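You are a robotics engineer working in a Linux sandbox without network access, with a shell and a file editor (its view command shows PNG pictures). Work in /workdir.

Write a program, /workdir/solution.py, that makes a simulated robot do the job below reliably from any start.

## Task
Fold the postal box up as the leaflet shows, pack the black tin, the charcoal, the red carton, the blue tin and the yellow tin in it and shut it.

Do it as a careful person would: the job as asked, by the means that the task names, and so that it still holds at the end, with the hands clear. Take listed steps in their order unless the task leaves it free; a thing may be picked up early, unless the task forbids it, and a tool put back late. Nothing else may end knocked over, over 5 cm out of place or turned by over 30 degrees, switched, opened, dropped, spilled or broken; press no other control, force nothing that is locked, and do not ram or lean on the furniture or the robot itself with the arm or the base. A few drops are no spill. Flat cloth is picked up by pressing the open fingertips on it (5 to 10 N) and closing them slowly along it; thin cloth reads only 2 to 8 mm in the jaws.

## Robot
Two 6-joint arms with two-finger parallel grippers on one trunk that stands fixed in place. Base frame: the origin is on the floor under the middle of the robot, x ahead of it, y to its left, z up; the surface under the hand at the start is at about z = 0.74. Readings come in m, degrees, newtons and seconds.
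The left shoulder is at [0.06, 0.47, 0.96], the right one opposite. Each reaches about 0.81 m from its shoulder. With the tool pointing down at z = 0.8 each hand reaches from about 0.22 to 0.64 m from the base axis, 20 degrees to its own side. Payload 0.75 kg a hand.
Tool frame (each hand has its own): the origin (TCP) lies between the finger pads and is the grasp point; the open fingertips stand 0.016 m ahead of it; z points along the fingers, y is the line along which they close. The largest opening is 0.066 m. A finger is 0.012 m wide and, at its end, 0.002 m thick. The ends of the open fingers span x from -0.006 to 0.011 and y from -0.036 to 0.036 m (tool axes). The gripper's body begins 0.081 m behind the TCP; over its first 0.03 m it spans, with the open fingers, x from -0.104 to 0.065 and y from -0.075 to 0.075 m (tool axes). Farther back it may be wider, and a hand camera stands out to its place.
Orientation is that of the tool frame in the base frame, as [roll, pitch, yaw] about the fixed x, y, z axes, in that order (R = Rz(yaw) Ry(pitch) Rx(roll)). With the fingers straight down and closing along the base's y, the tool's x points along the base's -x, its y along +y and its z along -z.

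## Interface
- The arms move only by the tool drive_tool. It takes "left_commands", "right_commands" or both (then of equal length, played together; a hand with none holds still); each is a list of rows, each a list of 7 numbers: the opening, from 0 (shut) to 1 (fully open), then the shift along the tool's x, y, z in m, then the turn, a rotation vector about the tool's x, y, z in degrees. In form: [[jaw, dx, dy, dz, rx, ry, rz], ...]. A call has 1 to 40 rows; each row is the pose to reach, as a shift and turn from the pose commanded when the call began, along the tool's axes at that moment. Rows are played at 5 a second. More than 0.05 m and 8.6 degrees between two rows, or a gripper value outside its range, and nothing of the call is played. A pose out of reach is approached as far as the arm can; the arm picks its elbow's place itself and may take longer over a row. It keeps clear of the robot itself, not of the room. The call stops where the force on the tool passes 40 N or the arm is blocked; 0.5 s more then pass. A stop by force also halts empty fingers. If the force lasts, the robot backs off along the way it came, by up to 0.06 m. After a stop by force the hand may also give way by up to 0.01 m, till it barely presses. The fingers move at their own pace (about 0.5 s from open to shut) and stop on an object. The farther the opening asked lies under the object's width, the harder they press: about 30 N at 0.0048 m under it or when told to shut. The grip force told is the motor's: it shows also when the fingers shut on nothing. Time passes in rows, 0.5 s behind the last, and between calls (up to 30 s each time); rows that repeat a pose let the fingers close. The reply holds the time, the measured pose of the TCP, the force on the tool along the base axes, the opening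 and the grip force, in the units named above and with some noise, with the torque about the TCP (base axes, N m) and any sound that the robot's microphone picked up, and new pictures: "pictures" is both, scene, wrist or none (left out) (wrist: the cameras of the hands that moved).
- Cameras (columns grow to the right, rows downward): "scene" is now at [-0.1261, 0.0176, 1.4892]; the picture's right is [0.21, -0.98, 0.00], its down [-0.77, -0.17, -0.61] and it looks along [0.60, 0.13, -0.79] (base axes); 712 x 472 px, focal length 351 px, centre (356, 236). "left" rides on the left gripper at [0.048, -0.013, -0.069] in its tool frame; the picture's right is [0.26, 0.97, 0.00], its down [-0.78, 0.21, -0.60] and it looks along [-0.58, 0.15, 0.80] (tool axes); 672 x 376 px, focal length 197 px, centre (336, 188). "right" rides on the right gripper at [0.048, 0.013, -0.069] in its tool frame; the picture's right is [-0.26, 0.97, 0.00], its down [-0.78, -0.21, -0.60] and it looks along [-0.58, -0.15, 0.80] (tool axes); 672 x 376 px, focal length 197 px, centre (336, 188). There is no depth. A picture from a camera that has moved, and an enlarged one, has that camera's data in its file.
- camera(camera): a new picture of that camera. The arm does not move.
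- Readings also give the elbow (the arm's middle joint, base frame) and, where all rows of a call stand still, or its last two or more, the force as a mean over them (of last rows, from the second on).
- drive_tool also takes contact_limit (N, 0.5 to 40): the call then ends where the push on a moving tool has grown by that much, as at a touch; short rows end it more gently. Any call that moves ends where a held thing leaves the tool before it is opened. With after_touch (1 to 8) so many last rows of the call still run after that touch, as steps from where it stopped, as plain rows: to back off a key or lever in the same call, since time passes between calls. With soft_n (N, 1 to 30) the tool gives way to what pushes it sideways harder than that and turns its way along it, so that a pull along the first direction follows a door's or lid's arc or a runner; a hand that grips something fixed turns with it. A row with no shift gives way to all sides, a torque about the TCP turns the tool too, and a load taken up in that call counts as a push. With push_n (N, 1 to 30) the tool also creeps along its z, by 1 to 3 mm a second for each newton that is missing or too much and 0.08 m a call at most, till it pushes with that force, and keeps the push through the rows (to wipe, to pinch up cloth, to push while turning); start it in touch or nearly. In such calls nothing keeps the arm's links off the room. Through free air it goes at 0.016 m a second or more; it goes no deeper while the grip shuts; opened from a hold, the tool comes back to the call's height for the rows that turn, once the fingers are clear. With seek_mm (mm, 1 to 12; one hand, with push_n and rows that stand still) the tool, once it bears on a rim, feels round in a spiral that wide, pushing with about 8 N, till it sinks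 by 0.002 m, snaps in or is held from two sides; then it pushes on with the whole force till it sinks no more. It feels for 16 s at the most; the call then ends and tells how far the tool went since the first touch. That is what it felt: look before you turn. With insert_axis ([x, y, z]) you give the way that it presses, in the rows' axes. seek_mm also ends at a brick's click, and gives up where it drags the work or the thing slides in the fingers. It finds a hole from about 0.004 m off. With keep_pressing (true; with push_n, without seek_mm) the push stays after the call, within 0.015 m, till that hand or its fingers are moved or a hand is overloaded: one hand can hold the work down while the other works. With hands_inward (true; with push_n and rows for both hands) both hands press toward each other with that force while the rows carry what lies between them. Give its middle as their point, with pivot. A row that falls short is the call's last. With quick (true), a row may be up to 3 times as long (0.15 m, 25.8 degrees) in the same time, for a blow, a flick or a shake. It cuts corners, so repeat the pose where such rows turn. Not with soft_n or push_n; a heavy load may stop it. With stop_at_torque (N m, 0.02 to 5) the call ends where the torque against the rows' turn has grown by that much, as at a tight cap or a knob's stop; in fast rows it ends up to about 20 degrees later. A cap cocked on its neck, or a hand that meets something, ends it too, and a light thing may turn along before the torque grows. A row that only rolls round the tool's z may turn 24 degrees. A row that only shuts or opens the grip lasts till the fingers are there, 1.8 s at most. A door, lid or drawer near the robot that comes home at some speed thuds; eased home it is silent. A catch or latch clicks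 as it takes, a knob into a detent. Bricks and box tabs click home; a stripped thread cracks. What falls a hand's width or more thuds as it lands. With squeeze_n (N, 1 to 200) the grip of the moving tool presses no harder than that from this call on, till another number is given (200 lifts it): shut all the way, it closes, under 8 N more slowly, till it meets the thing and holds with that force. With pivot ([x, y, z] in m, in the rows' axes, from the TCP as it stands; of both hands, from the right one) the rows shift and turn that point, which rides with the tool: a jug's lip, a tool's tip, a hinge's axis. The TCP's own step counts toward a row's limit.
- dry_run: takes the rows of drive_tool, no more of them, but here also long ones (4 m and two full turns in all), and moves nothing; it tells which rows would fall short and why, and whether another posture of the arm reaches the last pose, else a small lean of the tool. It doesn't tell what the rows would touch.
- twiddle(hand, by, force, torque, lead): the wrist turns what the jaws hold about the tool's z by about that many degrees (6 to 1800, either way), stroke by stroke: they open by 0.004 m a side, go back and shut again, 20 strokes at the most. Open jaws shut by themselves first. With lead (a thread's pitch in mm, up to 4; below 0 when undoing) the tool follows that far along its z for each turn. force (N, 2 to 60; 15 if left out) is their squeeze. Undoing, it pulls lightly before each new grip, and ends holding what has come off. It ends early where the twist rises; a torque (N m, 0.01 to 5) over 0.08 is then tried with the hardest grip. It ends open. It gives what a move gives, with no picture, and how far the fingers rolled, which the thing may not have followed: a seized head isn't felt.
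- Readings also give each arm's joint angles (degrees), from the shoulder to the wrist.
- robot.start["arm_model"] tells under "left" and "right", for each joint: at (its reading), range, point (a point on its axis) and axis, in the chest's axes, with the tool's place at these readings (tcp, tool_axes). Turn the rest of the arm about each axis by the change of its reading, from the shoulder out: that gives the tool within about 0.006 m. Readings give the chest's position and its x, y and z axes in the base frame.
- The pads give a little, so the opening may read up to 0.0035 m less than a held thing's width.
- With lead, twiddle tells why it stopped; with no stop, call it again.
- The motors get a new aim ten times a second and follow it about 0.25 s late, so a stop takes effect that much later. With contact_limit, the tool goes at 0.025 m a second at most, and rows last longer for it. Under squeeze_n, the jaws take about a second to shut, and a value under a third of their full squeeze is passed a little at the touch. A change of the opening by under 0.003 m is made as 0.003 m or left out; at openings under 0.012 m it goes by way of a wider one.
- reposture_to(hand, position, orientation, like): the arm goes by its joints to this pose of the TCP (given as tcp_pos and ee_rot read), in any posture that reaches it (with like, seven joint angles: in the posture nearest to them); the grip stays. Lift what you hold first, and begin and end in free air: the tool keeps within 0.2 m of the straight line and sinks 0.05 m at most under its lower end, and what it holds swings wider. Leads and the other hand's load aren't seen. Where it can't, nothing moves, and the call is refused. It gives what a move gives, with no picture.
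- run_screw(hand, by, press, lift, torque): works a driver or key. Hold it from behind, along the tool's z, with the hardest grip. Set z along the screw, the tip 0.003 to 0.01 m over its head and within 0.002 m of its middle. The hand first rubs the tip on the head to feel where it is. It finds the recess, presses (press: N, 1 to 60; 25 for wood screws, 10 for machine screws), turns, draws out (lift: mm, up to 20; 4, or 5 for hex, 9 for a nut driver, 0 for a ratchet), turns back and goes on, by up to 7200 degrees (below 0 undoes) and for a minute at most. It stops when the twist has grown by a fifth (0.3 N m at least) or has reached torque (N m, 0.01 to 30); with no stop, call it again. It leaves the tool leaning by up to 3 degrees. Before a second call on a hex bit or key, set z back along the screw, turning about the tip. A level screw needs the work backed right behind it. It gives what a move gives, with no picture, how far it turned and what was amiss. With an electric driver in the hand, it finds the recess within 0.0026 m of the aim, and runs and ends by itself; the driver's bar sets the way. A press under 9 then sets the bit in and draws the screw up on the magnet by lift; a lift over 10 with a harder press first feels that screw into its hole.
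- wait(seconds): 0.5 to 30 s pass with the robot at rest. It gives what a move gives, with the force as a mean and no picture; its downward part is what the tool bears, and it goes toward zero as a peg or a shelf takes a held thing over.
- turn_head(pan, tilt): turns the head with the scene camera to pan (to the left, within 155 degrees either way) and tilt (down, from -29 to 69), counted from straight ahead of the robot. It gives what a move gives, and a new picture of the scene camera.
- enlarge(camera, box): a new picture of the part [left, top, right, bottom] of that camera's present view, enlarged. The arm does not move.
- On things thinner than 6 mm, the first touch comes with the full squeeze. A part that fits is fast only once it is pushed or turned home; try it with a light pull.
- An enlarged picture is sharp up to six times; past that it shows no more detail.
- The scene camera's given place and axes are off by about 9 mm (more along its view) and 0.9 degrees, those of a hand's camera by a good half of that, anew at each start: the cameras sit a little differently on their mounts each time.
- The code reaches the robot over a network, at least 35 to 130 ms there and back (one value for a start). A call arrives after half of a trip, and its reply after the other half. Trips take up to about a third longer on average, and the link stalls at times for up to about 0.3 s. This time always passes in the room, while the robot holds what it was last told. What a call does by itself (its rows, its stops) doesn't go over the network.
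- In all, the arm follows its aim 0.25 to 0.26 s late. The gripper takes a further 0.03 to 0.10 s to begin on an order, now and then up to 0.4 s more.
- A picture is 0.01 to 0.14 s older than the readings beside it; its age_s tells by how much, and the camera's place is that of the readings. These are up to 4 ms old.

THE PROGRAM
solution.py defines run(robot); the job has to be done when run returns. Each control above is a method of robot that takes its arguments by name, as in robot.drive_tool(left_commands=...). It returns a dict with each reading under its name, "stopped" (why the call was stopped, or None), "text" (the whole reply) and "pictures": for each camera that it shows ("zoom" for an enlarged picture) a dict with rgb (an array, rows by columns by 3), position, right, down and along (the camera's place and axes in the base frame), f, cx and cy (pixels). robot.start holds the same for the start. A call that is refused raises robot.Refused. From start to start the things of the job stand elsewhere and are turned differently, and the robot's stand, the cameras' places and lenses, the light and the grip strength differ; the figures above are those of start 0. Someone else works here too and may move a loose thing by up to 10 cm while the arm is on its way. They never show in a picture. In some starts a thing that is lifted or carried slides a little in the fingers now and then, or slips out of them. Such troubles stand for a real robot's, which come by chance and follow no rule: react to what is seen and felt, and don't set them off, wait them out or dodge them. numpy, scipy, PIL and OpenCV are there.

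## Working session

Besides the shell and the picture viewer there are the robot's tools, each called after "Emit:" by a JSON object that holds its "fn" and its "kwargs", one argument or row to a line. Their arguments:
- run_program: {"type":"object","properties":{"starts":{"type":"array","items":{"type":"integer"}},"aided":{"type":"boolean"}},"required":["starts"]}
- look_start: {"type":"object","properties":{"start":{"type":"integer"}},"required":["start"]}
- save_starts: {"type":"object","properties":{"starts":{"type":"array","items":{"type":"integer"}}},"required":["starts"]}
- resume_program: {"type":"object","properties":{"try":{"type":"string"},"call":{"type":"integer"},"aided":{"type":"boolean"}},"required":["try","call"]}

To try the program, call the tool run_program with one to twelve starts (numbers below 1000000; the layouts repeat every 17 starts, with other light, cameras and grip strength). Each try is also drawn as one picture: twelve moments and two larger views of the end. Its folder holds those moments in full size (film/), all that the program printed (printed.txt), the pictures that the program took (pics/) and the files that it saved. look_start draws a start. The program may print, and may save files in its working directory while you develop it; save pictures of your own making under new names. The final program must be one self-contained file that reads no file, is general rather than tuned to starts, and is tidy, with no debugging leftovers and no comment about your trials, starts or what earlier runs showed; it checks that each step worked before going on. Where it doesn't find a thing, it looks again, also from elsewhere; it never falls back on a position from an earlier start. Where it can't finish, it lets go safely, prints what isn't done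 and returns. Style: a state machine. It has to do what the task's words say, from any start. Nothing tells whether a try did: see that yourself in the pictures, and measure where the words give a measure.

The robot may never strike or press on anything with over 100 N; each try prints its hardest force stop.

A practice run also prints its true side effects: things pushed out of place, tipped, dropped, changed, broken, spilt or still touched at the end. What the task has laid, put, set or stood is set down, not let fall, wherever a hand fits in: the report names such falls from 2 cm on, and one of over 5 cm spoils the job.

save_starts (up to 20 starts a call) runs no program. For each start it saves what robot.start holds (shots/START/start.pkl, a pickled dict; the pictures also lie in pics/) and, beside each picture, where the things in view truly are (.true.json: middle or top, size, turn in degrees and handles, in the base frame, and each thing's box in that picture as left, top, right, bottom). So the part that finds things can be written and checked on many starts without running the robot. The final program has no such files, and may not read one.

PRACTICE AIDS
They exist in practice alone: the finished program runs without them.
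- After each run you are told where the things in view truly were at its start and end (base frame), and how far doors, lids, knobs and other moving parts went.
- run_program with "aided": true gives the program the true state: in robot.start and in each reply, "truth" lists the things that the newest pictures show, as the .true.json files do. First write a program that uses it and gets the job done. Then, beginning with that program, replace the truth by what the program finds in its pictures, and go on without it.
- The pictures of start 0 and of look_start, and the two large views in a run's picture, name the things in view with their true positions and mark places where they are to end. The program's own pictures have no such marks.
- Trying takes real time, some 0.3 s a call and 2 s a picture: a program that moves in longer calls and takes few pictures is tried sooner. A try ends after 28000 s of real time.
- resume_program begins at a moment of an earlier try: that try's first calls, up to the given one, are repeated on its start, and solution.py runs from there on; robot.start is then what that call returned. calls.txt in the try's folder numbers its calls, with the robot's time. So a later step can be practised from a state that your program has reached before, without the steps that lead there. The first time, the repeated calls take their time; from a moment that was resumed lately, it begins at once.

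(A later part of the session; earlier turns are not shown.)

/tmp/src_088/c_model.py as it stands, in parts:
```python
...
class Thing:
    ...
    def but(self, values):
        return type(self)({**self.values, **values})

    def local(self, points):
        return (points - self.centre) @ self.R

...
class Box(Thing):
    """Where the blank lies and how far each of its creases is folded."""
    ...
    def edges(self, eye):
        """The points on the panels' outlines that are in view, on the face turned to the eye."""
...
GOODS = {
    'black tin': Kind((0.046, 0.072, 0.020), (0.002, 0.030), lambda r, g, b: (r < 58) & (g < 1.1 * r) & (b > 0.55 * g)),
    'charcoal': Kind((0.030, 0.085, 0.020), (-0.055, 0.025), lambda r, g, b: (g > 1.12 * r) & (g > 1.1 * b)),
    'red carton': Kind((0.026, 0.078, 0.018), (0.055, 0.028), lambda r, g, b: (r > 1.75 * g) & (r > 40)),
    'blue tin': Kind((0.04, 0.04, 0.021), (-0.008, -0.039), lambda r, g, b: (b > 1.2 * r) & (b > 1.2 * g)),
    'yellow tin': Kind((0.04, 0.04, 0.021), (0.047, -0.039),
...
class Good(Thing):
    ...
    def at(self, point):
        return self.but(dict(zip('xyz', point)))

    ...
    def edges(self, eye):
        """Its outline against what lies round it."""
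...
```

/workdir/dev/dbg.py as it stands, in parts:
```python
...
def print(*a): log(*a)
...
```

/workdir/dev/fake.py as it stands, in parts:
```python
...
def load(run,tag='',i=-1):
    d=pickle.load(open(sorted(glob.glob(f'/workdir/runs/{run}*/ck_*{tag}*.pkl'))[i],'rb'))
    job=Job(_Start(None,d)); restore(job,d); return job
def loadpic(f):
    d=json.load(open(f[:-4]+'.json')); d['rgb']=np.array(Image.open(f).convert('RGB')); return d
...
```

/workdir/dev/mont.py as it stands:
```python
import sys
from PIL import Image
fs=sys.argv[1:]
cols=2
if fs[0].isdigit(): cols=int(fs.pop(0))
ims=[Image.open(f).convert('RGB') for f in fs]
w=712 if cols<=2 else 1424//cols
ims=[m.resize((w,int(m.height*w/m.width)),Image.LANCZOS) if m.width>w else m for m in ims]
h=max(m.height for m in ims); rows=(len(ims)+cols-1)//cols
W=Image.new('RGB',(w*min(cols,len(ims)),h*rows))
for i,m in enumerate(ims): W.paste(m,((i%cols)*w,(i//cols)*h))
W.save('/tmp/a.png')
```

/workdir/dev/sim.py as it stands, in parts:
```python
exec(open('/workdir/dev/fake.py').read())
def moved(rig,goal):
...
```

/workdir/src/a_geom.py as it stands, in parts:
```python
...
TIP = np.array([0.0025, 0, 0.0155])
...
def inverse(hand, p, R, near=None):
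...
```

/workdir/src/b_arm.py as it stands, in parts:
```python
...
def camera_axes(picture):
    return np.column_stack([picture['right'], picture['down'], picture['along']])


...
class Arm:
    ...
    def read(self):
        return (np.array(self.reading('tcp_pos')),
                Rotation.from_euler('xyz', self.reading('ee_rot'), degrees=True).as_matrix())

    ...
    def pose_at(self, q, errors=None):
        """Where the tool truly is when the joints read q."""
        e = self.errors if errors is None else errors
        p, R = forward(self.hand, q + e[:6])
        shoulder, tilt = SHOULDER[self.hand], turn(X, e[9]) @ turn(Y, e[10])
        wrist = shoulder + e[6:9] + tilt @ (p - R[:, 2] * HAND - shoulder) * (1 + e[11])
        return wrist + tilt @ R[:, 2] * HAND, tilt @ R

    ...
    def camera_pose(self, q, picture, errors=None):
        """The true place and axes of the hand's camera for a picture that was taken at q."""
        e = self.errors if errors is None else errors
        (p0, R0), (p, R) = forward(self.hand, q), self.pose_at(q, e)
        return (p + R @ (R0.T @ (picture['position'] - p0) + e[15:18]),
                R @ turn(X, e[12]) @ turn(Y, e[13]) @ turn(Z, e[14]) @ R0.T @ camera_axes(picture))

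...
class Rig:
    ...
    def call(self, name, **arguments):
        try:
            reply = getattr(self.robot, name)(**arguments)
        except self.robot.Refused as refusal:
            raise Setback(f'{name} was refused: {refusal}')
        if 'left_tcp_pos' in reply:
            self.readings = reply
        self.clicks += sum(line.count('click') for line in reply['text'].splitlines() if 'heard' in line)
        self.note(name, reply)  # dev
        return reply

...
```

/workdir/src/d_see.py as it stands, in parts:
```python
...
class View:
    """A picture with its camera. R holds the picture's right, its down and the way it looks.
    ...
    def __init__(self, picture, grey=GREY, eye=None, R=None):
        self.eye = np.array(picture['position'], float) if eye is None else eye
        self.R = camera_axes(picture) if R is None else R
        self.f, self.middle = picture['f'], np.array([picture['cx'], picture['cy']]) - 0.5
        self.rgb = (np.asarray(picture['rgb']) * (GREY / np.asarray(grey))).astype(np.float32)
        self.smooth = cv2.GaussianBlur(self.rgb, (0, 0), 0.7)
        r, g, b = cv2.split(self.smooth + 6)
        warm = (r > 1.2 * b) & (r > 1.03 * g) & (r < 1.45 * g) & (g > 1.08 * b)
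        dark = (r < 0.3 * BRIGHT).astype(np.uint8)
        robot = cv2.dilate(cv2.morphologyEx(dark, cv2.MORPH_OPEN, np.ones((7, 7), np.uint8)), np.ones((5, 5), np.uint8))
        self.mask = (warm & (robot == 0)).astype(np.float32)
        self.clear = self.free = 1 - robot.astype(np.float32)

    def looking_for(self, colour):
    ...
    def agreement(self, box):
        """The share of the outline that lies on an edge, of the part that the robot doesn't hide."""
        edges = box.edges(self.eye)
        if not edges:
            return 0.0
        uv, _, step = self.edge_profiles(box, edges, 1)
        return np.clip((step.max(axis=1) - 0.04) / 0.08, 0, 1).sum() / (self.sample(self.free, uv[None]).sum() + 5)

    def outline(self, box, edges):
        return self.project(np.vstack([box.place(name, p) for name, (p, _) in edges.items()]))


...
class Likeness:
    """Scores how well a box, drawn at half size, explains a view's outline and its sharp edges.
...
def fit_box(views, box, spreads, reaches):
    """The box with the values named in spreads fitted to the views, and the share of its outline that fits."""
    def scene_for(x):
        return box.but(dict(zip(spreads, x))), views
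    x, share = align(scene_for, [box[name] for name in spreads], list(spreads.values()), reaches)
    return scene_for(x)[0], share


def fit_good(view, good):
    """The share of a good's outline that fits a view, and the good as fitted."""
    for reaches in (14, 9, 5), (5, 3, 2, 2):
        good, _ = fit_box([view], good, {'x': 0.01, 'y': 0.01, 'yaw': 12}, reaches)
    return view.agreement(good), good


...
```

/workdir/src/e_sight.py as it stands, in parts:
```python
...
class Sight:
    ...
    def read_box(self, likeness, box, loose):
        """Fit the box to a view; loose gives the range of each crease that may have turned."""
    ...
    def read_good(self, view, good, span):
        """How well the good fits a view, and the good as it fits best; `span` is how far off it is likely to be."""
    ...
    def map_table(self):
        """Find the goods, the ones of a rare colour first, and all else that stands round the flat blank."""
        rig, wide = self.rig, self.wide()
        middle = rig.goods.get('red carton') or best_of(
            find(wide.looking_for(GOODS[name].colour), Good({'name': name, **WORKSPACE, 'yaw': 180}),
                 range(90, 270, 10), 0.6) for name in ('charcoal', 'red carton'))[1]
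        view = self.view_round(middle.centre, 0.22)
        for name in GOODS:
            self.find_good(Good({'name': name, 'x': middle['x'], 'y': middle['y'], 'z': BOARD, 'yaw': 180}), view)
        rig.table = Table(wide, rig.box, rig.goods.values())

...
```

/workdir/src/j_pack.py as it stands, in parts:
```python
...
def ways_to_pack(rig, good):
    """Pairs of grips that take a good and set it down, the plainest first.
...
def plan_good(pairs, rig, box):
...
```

View /tmp/a.png

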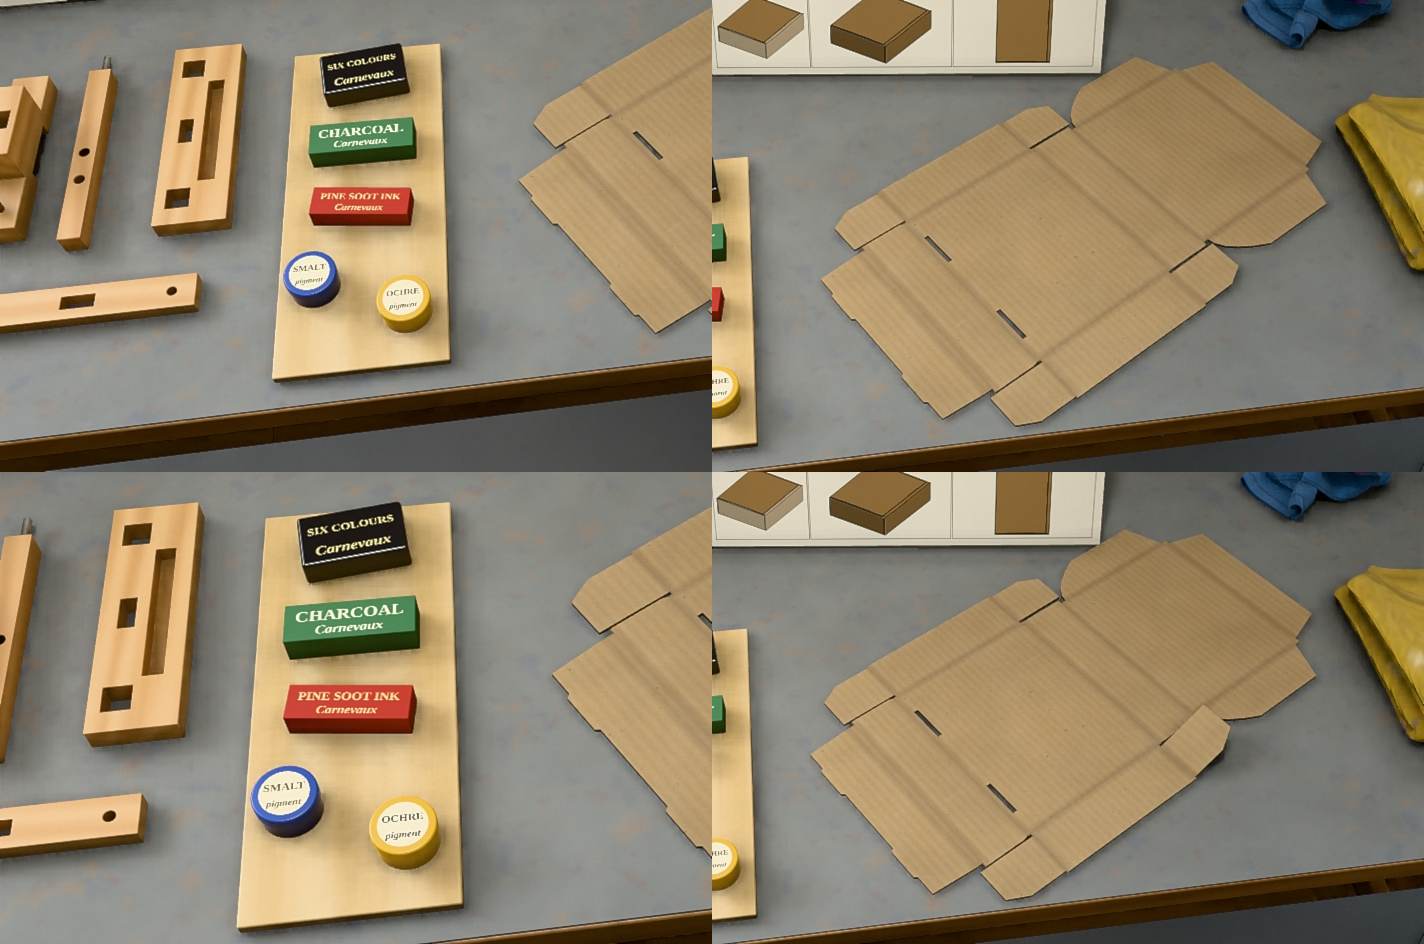

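```bash
cd /workdir && for k in " up r" "wrenched" " held r" "pressed r"; do echo "== $k"; cat runs/08[5-9]*/log.txt runs/09*/log.txt | grep -- "$k" | sed 's/.* w //' | awk '{print $1}' | sort -n | awk '{a[NR]=$1} END{print NR, a[1],a[2],a[3],a[int(NR/2)],a[NR]}'; done; cat src/g_ears.py; cat dev/dbg.py | head -120
```

```text
==  up r
65 0.0288 0.0518 0.0521 0.0561 0.0661
== wrenched
42 0.0411 0.0411 0.0412 0.0413 0.0415
==  held r
84 0.0018 0.0018 0.0018 0.0022 0.004
== pressed r
42 0.0092 0.0094 0.0099 0.0112 0.0125


# ----------------------------------------------------------------- the ears
# The left hand holds the blank down while the right one pinches an ear and twists it in.
# An ear that stays short of square jams the wall that rises under it; a front ear beyond square stops the inner wall.

EAR_PITCHES = 0, 7, 14
EAR_TWIST = {FRONT: 147, BACK: 154}


def anchor_ways(box, x, heading, lean):
    """The shut fingers on the flat inner wall; they lean along the box, turned toward its far side by the heading."""
    spot = box(x, -0.164, CARD)
    R = tool_axes(turn(Z, heading) @ box.y, lean)
    return [tip_way(spot + 0.07 * Z, R, 0), tip_way(spot + 0.009 * Z, R, 0), tip_way(spot, R, 0, force=-12 * Z)]


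def anchor(arm, ways, flip):
    top, low, down = ways
    arm.jump(top, [low, down], flip=flip)
    arm.move(top, top, low, step=0.02)
    land_on_card(arm)
    arm.press(down.wrench[:3])


def lift_anchor(arm):
    arm.move(arm.way._replace(wrench=NO_WRENCH))
    arm.shift(0.08 * Z)


def ear_way(box, s, t, angle, pitch, opening=0.0, rise=0.0):
    """An ear between the fingers while it is turned in by this angle.

    The side is kept leaning out a little, or else a front ear's corner would catch in the floor's slot.
    """
    upright = turn(np.cross(Z, -s * box.x), -5)
    twist = turn(upright @ Z, s * t * angle) @ upright
    R = twist @ tool_axes(-s * box.x, 0, -s * t * pitch)
    spot = box(s * HALF_X, t * EAR_Y, CARD / 2) + twist @ (t * 0.035 * box.y + 0.028 * Z)
    return tip_way(spot - rise * R[:, 2], R, opening)


def ear_ways(box, s, t, pitch):
    start = box['ear', s, t]
    return ([ear_way(box, s, t, start, pitch, 0.03, rise) for rise in (0.05, 0)]
            + [ear_way(box, s, t, a, pitch) for a in steps(start, EAR_TWIST[t], 36)])


def plan_ear(s, t, rig, box):
    """The left hand's waypoints and flip, the right hand's pitch, and where the left arm will be."""
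    pitches = [pitch for pitch in EAR_PITCHES if rig.right.can(ear_ways(box, s, t, pitch))]
    if not pitches:
        raise Setback('an ear is out of reach')
    places = (-s * 0.072,) if t == FRONT else (0.03, -0.03)
    for x, heading, lean, flip in itertools.product(places, (-15, 0, 25), (35, 28, 42), FLIPS):
        ways = anchor_ways(box, x, heading, lean)
        if rig.left.strain(ways, flip) <= 0:
            beside = rig.left.body_along(ways[2:], flip)
            for pitch in pitches:
                if rig.right.can(ear_ways(box, s, t, pitch), beside):
                    return s, t, ways, flip, pitch, beside
    raise Setback('no room for both hands at an ear')


def fold_ear(rig, s, t, ways, flip, pitch, beside):
    arm, box = rig.right, rig.box
    anchor(rig.left, ways, flip)
    top, low, *rest = ear_ways(box, s, t, pitch)
    arm.jump(top, flip=arm.best_flip([top, low, *rest], beside=beside))
    arm.move(top, low, low, low, step=0.02)
    pinch(arm, 'ear')
    arm.move(*[ear_way(box, s, t, a, pitch) for a in steps(box['ear', s, t], EAR_TWIST[t], 6)])
    rig.call('wait', seconds=7)
    show(arm, 'twisted')
    arm.move(*[ear_way(box, s, t, a, pitch) for a in steps(EAR_TWIST[t], 0.6 * EAR_TWIST[t], 6)])
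    arm.grip(0.02)
    arm.shift(0.06 * Z)
    lift_anchor(rig.left)
import pickle,base64,zlib,time,builtins
np.set_printoptions(precision=4, suppress=True, linewidth=200)
ANG={}; VERBOSE=set(); CUR=['']
_log=[]
def log(*a):
    with open('log.txt','a') as f: builtins.print(*a,file=f)
def print(*a): log(*a)
def say(*a): log(*a); builtins.print(*a)
def short(n):
    return n if isinstance(n,str) else n[0]+('N' if n[1]>0 else 'F')+('' if len(n)<3 else 'b' if n[2]>0 else 'f')
TN={'front wall':'front','wall top':'top','inner wall':'inner','back wall':'back','lid':'lid','lid flap':'flap'}
for _s,_w in ((1,'right'),(-1,'left')):
    TN.update({f'{_w} side':('side',_s),f'{_w} front ear':('ear',_s,-1),f'{_w} back ear':('ear',_s,1),f'{_w} lid wing':('wing',_s)})
def _note(self,name,reply):
    self.calls=getattr(self,'calls',0)+1
    for l in reply['text'].split('\n'):
        if l and not l.startswith(('clock','left_','right_','chest','head pan','left joints allow','right joints allow','stops so far','taken')) and 'of its own' not in l: log(f'   [{self.calls}] TEXT',l[:200])
    if 'truth' in reply and reply.get('pictures'):
        T=reply['truth']; T=T['things'] if isinstance(T,dict) else T; self.T={t['name']:t for t in T}
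Rig.note=_note
def told(rig,tag,est=None):
    out=[]; T=getattr(rig,'T',{})
    if 'postal box' in T:
        t=T['postal box']; out.append(f"true {t['centre'][:2]} {t['yaw']:.0f}"+(f" TILT {t['tilt']} z {t['centre'][2]}" if t['tilt'] else ''))
    if est is not None: out.append(f"est {est.centre[:2].round(3)} {wrap(est['yaw']):.1f}")
    now={TN[n[11:]]:t['now'] for n,t in T.items() if n[11:] in TN and 'now' in t}
    for n in PANELS:
        changed=n in now and abs(now[n]-ANG.get(n,0))>0.9; e=est[n] if est is not None else None
        if changed: ANG[n]=now[n]
        if changed or (e is not None and abs(e-ANG.get(('e',n),0))>1.5): out.append(f"{short(n)}={now.get(n,'')}"+(f"/{e:.0f}" if e is not None else '')); ANG['e',n]=e if e is not None else ANG.get(('e',n),0)
    log(f"[{rig.calls}] {tag} t={rig.readings['clock']}",', '.join(out))
_survey=Sight.survey
def survey(self,*a):
    b=_survey(self,*a); told(self.rig,f'  survey {self.fit:.2f}',b); return b
Sight.survey=survey
_find_good=Sight.find_good
def find_good(self,good,view):
    _find_good(self,good,view); rig=self.rig; g=rig.goods[good.name]; t=getattr(rig,'T',{}).get(g.name)
    if np.linalg.norm(g.centre-good.centre)<0.001 and not rig.box.holds(g): return
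    log(f"   {g.name} {'in box '+str((rig.box.local(g.centre)*1000).round()) if rig.box.holds(g) else g.centre.round(3)} yaw {wrap(g['yaw']-rig.box['yaw']*rig.box.holds(g)):.0f}",
        '' if t is None else f"err {((g.centre-t['centre'])*1000).round(1)} {(g['yaw']-t['yaw']+45)%90-45:.0f} tilt {t['tilt']}")
    return g
Sight.find_good=find_good
def plain(v):
    if isinstance(v,(Box,Good)): return ('@'+type(v).__name__,v.values)
    if isinstance(v,Way): return ('@Way',tuple(v))
    if isinstance(v,Table): return ('@Table',v.__dict__)
    if isinstance(v,Step): return '@shut' if v is SHUT_STEP else None
    if isinstance(v,Counter): return ('@Counter',dict(v))
    if type(v) is dict: return {k:plain(x) for k,x in v.items()}
    if type(v) is list: return [plain(x) for x in v]
    return v
def rich(v):
    if type(v) is str and v=='@shut': return SHUT_STEP
    if type(v) is tuple and len(v)==2 and isinstance(v[0],str) and v[0][0]=='@':
        if v[0]=='@Table': t=Table.__new__(Table); t.__dict__.update(v[1]); t.height=np.where(t.height<0.05,Table.LOW,t.height); return t
        return Way(*v[1]) if v[0]=='@Way' else {'@Box':Box,'@Good':Good,'@Counter':Counter}[v[0]](v[1])
    if type(v) is dict: return {k:rich(x) for k,x in v.items()}
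    if type(v) is list: return [rich(x) for x in v]
    return v
def _plain(o,skip): return {k:plain(v) for k,v in o.__dict__.items() if k not in skip}
def checkpoint(job,tag):
    rig=job.rig; w=job.sight.whole
    d=dict(job=_plain(job,('rig','sight')),rig=_plain(rig,('robot','left','right','readings','T','trail')),left=_plain(rig.left,('rig',)),right=_plain(rig.right,('rig',)),
           readings={k:v for k,v in rig.readings.items() if k not in('pictures','truth','text')},pose=job.sight.pose,grey=job.sight.grey,whole=None if w is None else (w.eye,w.R,w.f,w.middle,w.rgb.shape),ANG=ANG)
    pickle.dump(d,open(f'ck_{rig.calls:04d}_{tag}.pkl','wb'))
def restore(job,d):
    rig=job.rig
    for o,k in ((job,'job'),(rig,'rig'),(rig.left,'left'),(rig.right,'right')): o.__dict__.update(rich(d[k]))
    rig.readings=d['readings']; job.sight.pose=d['pose']; job.sight.grey=d['grey']; ANG.update(d['ANG'])
    w=job.sight.whole=View.__new__(View); w.eye,w.R,w.f,w.middle,shape=d['whole']; w.rgb=np.zeros(shape,np.float32)
class _Start:
    def __init__(s,robot,d): s.r=robot; s.start=d['readings']
    def __getattr__(s,k): return getattr(s.r,k)
def begin(robot):
    if not RESUME: return Job(robot)
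    d=pickle.loads(zlib.decompress(base64.b64decode(RESUME))); job=Job(_Start(robot,d)); restore(job,d); return job
def truth(rig,tag='',*names):
    rig.call('enlarge',camera='scene',box=[150,100,600,400]); T=getattr(rig,'T',{})
    got={TN[k[11:]]:t['now'] for k,t in T.items() if k[11:] in TN and 'now' in t}; t=T.get('postal box')
    if 'pack' in CUR[0] and CUR[0][9:] in T:
        g=T[CUR[0][9:]]; log('      TRUE good-tip',((np.array(g['centre'])-rig.left.tip())*1000).round(),g['yaw'],'tilt',g['tilt']); return
    log(f'   [{rig.calls}] TRUE',tag,f"{t['centre']} {t['yaw']:.0f} tilt {t['tilt']}" if t else '',' '.join(f"{short(n)}={a}" for n,a in got.items() if abs(a)>1.5 or n in names))
    return got
def show(arm,tag='',T=True):
    h=arm.here; log('    ',tag,arm.hand[0],'err',np.round((h.p-arm.way.p)*1000,1),np.round(to_rotvec(h.R@arm.way.R.T),1),'F',arm.reading('contact_force'),'w',arm.opening,arm.reading('gripper_force'))
    if T and any(v in CUR[0] for v in VERBOSE): truth(arm.rig)
class Halt(Exception): pass
def watched(job,stop=None,most=99):
    """log each state, checkpoint before each decision; stop before the step whose name holds `stop`"""
    job.bad=[]
    def wrapped(name):
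        fn=getattr(Job,name)
        def state(self):
            step=self.step.name if self.step and name in ('fold','move_box','pack','reach') else ''
            if step: CUR[0]=step if name!='move_box' else 'move'
            if stop and stop in step: raise Halt(step)
            if name=='decide': checkpoint(self,'decide')
            t0=time.process_time()
            if step or name in ('recover','give_up'): log(f'[{getattr(self.rig,"calls",0)}] == {name} {step}')
            try: return fn(self)
            except Setback as e:
                import traceback
                BAD.append(f'{name} {step}: {str(e)[:70]}'); log('   SETBACK',e,[f'{f.name}:{f.lineno}' for f in traceback.extract_tb(e.__traceback__)[-4:]])
                if len(BAD)>most: raise Halt('too many setbacks')
                raise
            finally:
                if time.process_time()-t0>6: log(f'   cpu {time.process_time()-t0:.0f}s in {name}')
        return state
    for name in STATES: setattr(job,name,partial(wrapped(name),job))
    return job
BAD=[]; STATES='find_box measure_arms look look_round decide fold move_box find_goods choose_good reach pack recover give_up'.split()
def drive(robot,stop=None,most=99,first=None):
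    import traceback
    job=watched(begin(robot),stop,most); d=job.__dict__
    global _plain
    old=_plain
    _plain=lambda o,skip: old(o,(*skip,*STATES,'bad','plan'))
    try: job.run(first or ('decide' if RESUME else 'find_box'))
    except Halt as e: say('halted',e)
```

```bash
cd /workdir && cat runs/08[5-9]*/log.txt runs/09*/log.txt | grep -- " up r" | sed 's/.* w //' | awk '{print $1}' | sort -n | tr '\n' ' '; echo; grep -B3 -A1 " up r.* w 0.06[0-9]" runs/08[5-9]*/log.txt | cut -c1-170 | head -30
cat > dev/t105.py <<'E'
exec(open('/workdir/dev/fake.py').read())
job=load('092_start105'); rig=job.rig; s=job.sight
# 1: ear likeness
def zview(f): return View(loadpic(f),s.grey,*s.pose)
for f in ('runs/092_start105/pics/126_zoom.png','runs/091_start105/pics/124_zoom.png'):
    v=zview(f); b=rig.box.but({('ear',1,1):0}); b=fit_box([v],b,{'x':.02,'y':.02,'yaw':5},(20,14,9,6,4,3))[0]
    out=[]
    for a in (0,10,20,27,35):
        bb=b.but({('ear',1,1):a}); out.append((a,round(Likeness(v,bb)(bb)),round(v.agreement(bb),2)))
    print(f,out)
# 2: hand pictures
arm=rig.left
p0=loadpic('runs/091_start105/pics/000_left.png')
st=pickle.load(open('shots/3/start.pkl','rb'))
def mount():
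    pic=st['pictures']['left']; p=np.array(st['left_tcp_pos']); R=Rotation.from_euler('xyz',st['left_ee_rot'],degrees=True).as_matrix()
    return R.T@(pic['position']-p), R.T@camera_axes(pic)
mp,mR=mount()
def hview(f):
    pic=loadpic(f); R=camera_axes(pic)@mR.T; p=np.array(pic['position'])-R@mp
    q=inverse('left',p,R,None)
    return View(pic,arm.grey,*arm.camera_pose(q,pic)),q
g=rig.goods['charcoal']; print(g.centre,g['yaw'])
ims=[]
for n in (526,529,538,541):
    v,q=hview(f'runs/091_start105/pics/{n}_left.png'); v=v.looking_for(g.kind.colour)
    r=[fit_good(v,g.at(g(0,y))) for y in (0,.01,-.01)]
    print(n,q.round(),[(round(f,2),(g.local(x.centre)*1000).round(1),round(x['yaw']-g['yaw'])) for f,x in r])
    im=np.clip(v.rgb,0,255).astype(np.uint8).copy(); im[v.mask>0]//=2
    for gg,c in ((g,(255,255,255)),(r[0][1],(255,0,255))):
        for u in v.outline(gg,gg.edges(v.eye)): cv2.circle(im,tuple(np.round(u).astype(int)),1,c,-1)
    Image.fromarray(cv2.resize(im[:220,230:450],None,fx=1.6,fy=1.6)).save(f'/tmp/h{n}.png'); ims.append(f'/tmp/h{n}.png')
import os; os.system('python3 dev/mont.py 4 '+' '.join(ims))
E
python3 dev/t105.py
```

```text
0.0288 0.0518 0.0521 0.0529 0.0532 0.0533 0.0536 0.0538 0.054 0.0541 0.0541 0.0544 0.0546 0.0548 0.055 0.055 0.0551 0.0553 0.0554 0.0554 0.0555 0.0555 0.0557 0.0557 0.0559 0.056 0.056 0.0561 0.0561 0.0561 0.0561 0.0561 0.0562 0.0562 0.0564 0.0565 0.0565 0.0565 0.0567 0.0568 0.0568 0.057 0.057 0.0572 0.0657 0.0657 0.0658 0.0658 0.0658 0.0658 0.0659 0.0659 0.0659 0.0659 0.066 0.066 0.066 0.066 0.066 0.066 0.066 0.066 0.066 0.0661 0.0661 
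runs/085_start34/log.txt-[342] == fold fold the back wall up
runs/085_start34/log.txt-     under r err [ 1.5 -0.4 -0. ] [-0.5 -0.1 -0.3] F [6.7, -1.4, -4.8] w 0.066 0.0
runs/085_start34/log.txt-     lowered l err [ 0.4  3.4 -2.3] [0.1 0.6 0.3] F [-5.9, 13.1, 16.5] w 0.0082 32.8
runs/085_start34/log.txt:     up r err [ 0.2  0.9 -2.2] [-0.3 -0.   0.1] F [-6.0, -5.2, 0.9] w 0.066 0.9
runs/085_start34/log.txt-[358]   survey t=681.1 true [0.401, -0.1] -179, est [ 0.396 -0.106] -179.6, back=/43, lid=/12, earFb=/88
--
runs/085_start35/log.txt-[352] == fold fold the back wall up
runs/085_start35/log.txt-     under r err [ 1.  -0.8 -1.1] [-0.3 -0.   0. ] F [7.7, -2.8, -6.1] w 0.0659 0.1
runs/085_start35/log.txt-     lowered l err [ 0.4  3.6 -0.8] [0.4 0.4 0.4] F [-5.8, 11.4, 17.5] w 0.0083 32.8
runs/085_start35/log.txt:     up r err [-0.   1.  -1.6] [-0.3  0.4  0.3] F [-4.4, -4.2, 1.8] w 0.0659 0.3
runs/085_start35/log.txt-[368]   survey t=671.7 true [0.399, -0.104] -180, est [ 0.393 -0.11 ] 179.9, back=/43, lid=/11, flap=1.4/0, sideN=/92
--
runs/087_start36/log.txt-[357] == fold fold the back wall up
runs/087_start36/log.txt-     under r err [-0.4 -0.1 -3.7] [-0.4 -0.2  0. ] F [8.5, -2.4, -5.7] w 0.066 0.2
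runs/087_start36/log.txt-     lowered l err [ 0.7  3.2 -2.3] [0.1 0.4 0.3] F [-3.9, 10.7, 14.6] w 0.0083 24.6
runs/087_start36/log.txt:     up r err [-0.1 -0.1 -3.5] [ 0.1 -0.1 -0.2] F [-4.9, -3.9, 1.3] w 0.066 0.1
runs/087_start36/log.txt-[373]   survey t=702.4 true [0.403, -0.101] 180, est [ 0.393 -0.109] 178.8, back=/46, lid=/8, flap=1.4/0
--
runs/087_start39/log.txt-[422] == fold fold the back wall up
runs/087_start39/log.txt-     under r err [ 1.6 -0.6  0.2] [-0.5 -0.  -0. ] F [9.2, -2.4, -4.2] w 0.0658 0.0
runs/087_start39/log.txt-     lowered l err [-1.1  4.1 -1.5] [0.3 0.8 0.4] F [-5.6, 13.8, 16.5] w 0.0085 23.7
runs/087_start39/log.txt:     up r err [ 0.3  0.7 -3. ] [-0.4  0.3 -0. ] F [-5.3, -4.3, 1.8] w 0.0659 0.2
runs/087_start39/log.txt-[438]   survey t=823.6 true [0.397, -0.107] -180, est [ 0.39  -0.107] -179.2, back=/43, lid=/11, sideN=/93, sideF=/85
--
runs/087_start43/log.txt-[360] == fold fold the back wall up
runs/087_start43/log.txt-     under r err [ 1.3 -1.5 -0.3] [-0.3 -0.1 -0. ] F [7.9, -3.8, -5.6] w 0.0659 0.0
runs/087_start43/log.txt-     lowered l err [-1.1  3.3 -0.6] [-0.3  1.   0.7] F [-4.8, 12.0, 17.5] w 0.0084 33.3
runs/087_start43/log.txt:     up r err [-0.5  2.9 -3.8] [-0.4  0.5 -0. ] F [-5.2, -5.2, 1.4] w 0.0659 0.6
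runs/087_start43/log.txt-[376]   survey t=696.4 true [0.416, -0.141] 173, est [ 0.404 -0.141] 173.3, back=/44, lid=/11, flap=1.5/0, earFb=/93
--
runs/092_start105/pics/126_zoom.png [(0, -950, np.float32(0.99)), (10, -939, np.float32(0.98)), (20, -949, np.float32(0.97)), (27, -965, np.float32(0.96)), (35, -968, np.float32(0.94))]
runs/091_start105/pics/124_zoom.png [(0, -1041, np.float32(0.92)), (10, -1021, np.float32(0.95)), (20, -991, np.float32(0.97)), (27, -981, np.float32(0.97)), (35, -979, np.float32(0.96))]
[0.477 0.124 0.748] 178.55904696656924
526 [ 41.  52.  51.  -5.  87. 132.] [(np.float32(0.82), array([ 0.6, -1.3,  0. ]), 0), (np.float32(0.59), array([ 0.5, 10.8,  0. ]), 0), (np.float32(0.4), array([  0.4, -10. ,   0. ]), 1)]
529 [ 46.  58.  42. -15.  94. 137.] [(np.float32(0.58), array([-0.1, -1.3,  0. ]), 0), (np.float32(0.48), array([ 0.1, 10. ,  0. ]), -1), (np.float32(0.42), array([ -0., -10.,   0.]), 0)]
538 [ 41.  51.  53.  -5.  85. 132.] [(np.float32(0.8), array([ 0.2, -1.2,  0. ]), 0), (np.float32(0.62), array([ 0.1, 12.7,  0. ]), 0), (np.float32(0.42), array([  0.2, -10. ,   0. ]), 0)]
541 [ 46.  58.  41. -15.  94. 137.] [(np.float32(0.58), array([-0.3, -1.3,  0. ]), 0), (np.float32(0.45), array([ 0.1, 10. ,  0. ]), -1), (np.float32(0.42), array([ -0.1, -10. ,   0. ]), 0)]
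```

View /tmp/a.png

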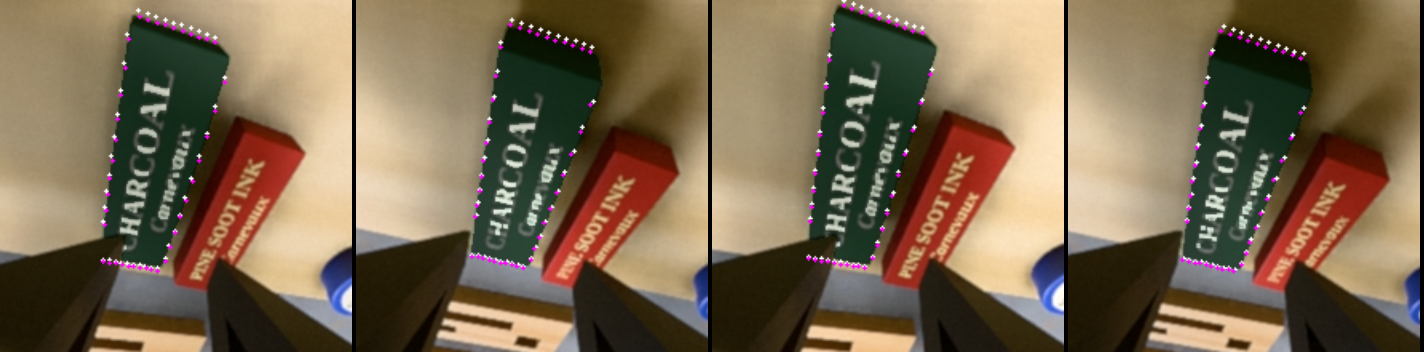

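```bash
cd /workdir && cat >> dev/t105.py <<'E'
print('--- scene')
rig.box=Box({'x':.352,'y':-.047,'yaw':186,**OPENBOX})
v=zview('runs/091_start105/pics/522_zoom.png'); rig.box=s.read_box(Likeness(v,rig.box),rig.box,{}); print(rig.box.centre)
v=zview('runs/091_start105/pics/523_zoom.png')
for n in GOODS:
    f,gg=s.read_good(v,rig.goods[n],0.3); print(n,f,gg.centre,gg['yaw'],gg.values.get('fallen')); rig.goods[n]=gg
g=rig.goods['charcoal']
for n in (526,529,538,541):
    vh,q=hview(f'runs/091_start105/pics/{n}_left.png'); vh=vh.looking_for(g.kind.colour)
    r=[fit_good(vh,g.at(g(0,y))) for y in (0,.01,-.01)]
    print(n,[(round(f,2),(g.local(x.centre)*1000).round(1),round(x['yaw']-g['yaw'])) for f,x in r])
    p,R=arm.pose_at(q); print('    tip in good',(g.local(p+R@TIP)*1000).round(1))
for gg in (g,r[0][1]):
    rig.goods['charcoal']=gg
    take,put=plan_good(ways_to_pack(rig,gg),rig,rig.box); print(take[2:],put[2:])
E
python3 dev/t105.py | sed -n '/--- scene/,$p'
```

```text
--- scene
[ 0.352 -0.048  0.74 ]
     fits black tin [0.   0.24 0.42 0.06 0.03 0.05 0.84]
black tin 0.84373426 [ 0.358 -0.078  0.743] 185.34955475898556 None
     fits charcoal [0.57 0.48 0.57 0.61 0.   0.04 0.02 0.   0.   0.  ]
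charcoal 0.609357 [0.473 0.126 0.748] 175.5874215796668 True
     fits red carton [0.   0.51 0.87 0.67]
red carton 0.87332237 [0.438 0.143 0.748] 175.3889488089358 False
blue tin 0.8076923 [0.347 0.163 0.748] 180.2780054411494 None
yellow tin 0.8148148 [0.316 0.095 0.748] 180.30644373967084 None
526 [(np.float32(0.42), array([-1.1,  0.9,  0. ]), 3), (np.float32(0.51), array([-1.6, 11.7,  0. ]), 3), (np.float32(0.18), array([ -0.6, -10. ,   0. ]), 2)]
    tip in good [ 1.1  1.6 63.8]
529 [(np.float32(0.31), array([-0.5,  1.1,  0. ]), 3), (np.float32(0.24), array([-0.9, 10. ,  0. ]), 3), (np.float32(0.16), array([ -0., -10.,   0.]), 3)]
    tip in good [-0.2 11.6 62.1]
538 [(np.float32(0.42), array([-0.8,  1.1,  0. ]), 3), (np.float32(0.5), array([-1.4, 11.6,  0. ]), 3), (np.float32(0.18), array([ -0.3, -10. ,   0. ]), 2)]
    tip in good [ 3.5 -0.1 63.1]
541 [(np.float32(0.31), array([-0.6,  1. ,  0. ]), 3), (np.float32(0.22), array([-1., 10.,  0.]), 3), (np.float32(0.16), array([ -0., -10.,   0.]), 3)]
    tip in good [-0.2 13.  60.6]
(10, 0, -12, 0.012) (10, 0, -9, 0.006)
(10, 0, -6, 0.012) (10, 0, -9, 0.006)
```

```bash
cd /workdir && for s in 111 107 105; do echo $s; ls runs/091_start$s/pics | grep png | awk -F_ '$1>455' | tr '\n' ' ' | sed 's/.png//g' | cut -c1-420; echo; done; head -3 runs/091_start111/calls.txt; grep -v "s drive_tool$\|s reposture_to$\|s enlarge$\|s camera$\|s wait$" runs/091_start111/calls.txt | head
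```

```text
111
465_zoom 486_zoom 491_zoom 492_zoom 505_zoom 506_zoom 509_left 514_left 516_left 525_zoom 526_zoom 529_left 533_left 535_left 544_zoom 545_zoom 549_left 553_left 559_zoom 560_zoom 563_left 567_left 569_left 578_zoom 579_zoom 583_left 587_left 589_left 598_zoom 599_zoom 602_left 606_left 608_left 618_zoom 619_zoom 620_zoom 621_zoom 638_zoom 

107
465_zoom 470_zoom 471_zoom 484_zoom 485_zoom 488_left 492_left 498_zoom 499_zoom 502_left 506_left 509_left 518_zoom 519_zoom 522_left 526_left 528_left 537_zoom 538_zoom 541_left 546_left 548_left 557_zoom 558_zoom 561_left 565_left 567_left 577_zoom 578_zoom 581_left 585_left 587_left 596_zoom 597_zoom 615_zoom 

105
469_zoom 474_zoom 475_zoom 488_zoom 489_zoom 492_left 496_left 502_zoom 503_zoom 506_left 510_left 513_left 522_zoom 523_zoom 526_left 529_left 534_zoom 535_zoom 538_left 541_left 546_zoom 547_zoom 550_left 554_left 559_zoom 560_zoom 563_left 566_left 571_zoom 572_zoom 575_left 578_left 583_zoom 584_zoom 587_left 590_left 596_zoom 597_zoom 600_left 603_left 608_zoom 609_zoom 612_left 615_left 619_left 621_left 630_zo

1 2.0 s reposture_to
2 4.2 s reposture_to
3 5.6 s turn_head
3 5.6 s turn_head
```

```bash
cd /workdir && A=runs/091_start111/pics; B=runs/091_start107/pics; C=runs/091_start105/pics; python3 dev/mont.py 3 $A/545_zoom.png $A/553_left.png $A/560_zoom.png $B/485_zoom.png $B/492_left.png $B/499_zoom.png $C/489_zoom.png $C/496_left.png $C/503_zoom.png; grep -h -A1 "gripped" runs/08[89]*/log.txt | grep "gripped l" | sed 's/.* w //' | awk '{printf "%s/%s ", $1,$2}' | cut -c1-900
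```

```text
0.0452/24.7 0.029/24.9 0.025/25.9 0.0384/24.7 0.0382/25.4 0.045/32.9 0.0288/33.0 0.0248/33.3 0.038/32.4 0.038/33.0 0.0452/25.9 0.0289/25.6 0.0251/26.0 0.038/25.6 0.038/26.2 0.045/32.0 0.029/32.4 0.0248/31.9 0.0382/32.0 0.0382/32.5 0.0451/32.7 0.0288/33.1 0.0248/33.2 0.038/32.7 0.0381/33.4 0.045/30.1 0.0288/30.5 0.0249/29.9 0.0381/30.0 0.0384/29.8 0.0452/22.7 0.0292/22.7 0.025/22.6 0.0382/23.1 0.0382/22.7 0.0452/27.8 0.0289/28.3 0.025/27.4 0.0382/28.3 0.0382/27.7 0.0451/32.4 0.0288/32.4 0.025/31.7 0.0382/31.9 0.0382/31.7 0.0451/26.8 0.0288/26.9 0.0249/27.1 0.0379/27.0 0.0382/27.0 0.0449/33.4 0.0297/32.6 0.0248/33.0 0.038/33.0 0.038/33.7 0.0451/27.0 0.0288/26.8 0.0249/26.7 0.0378/26.6 0.0381/26.9 0.0468/33.3 0.0295/33.4 0.0248/33.0 0.0382/32.9 0.0382/33.5 
```

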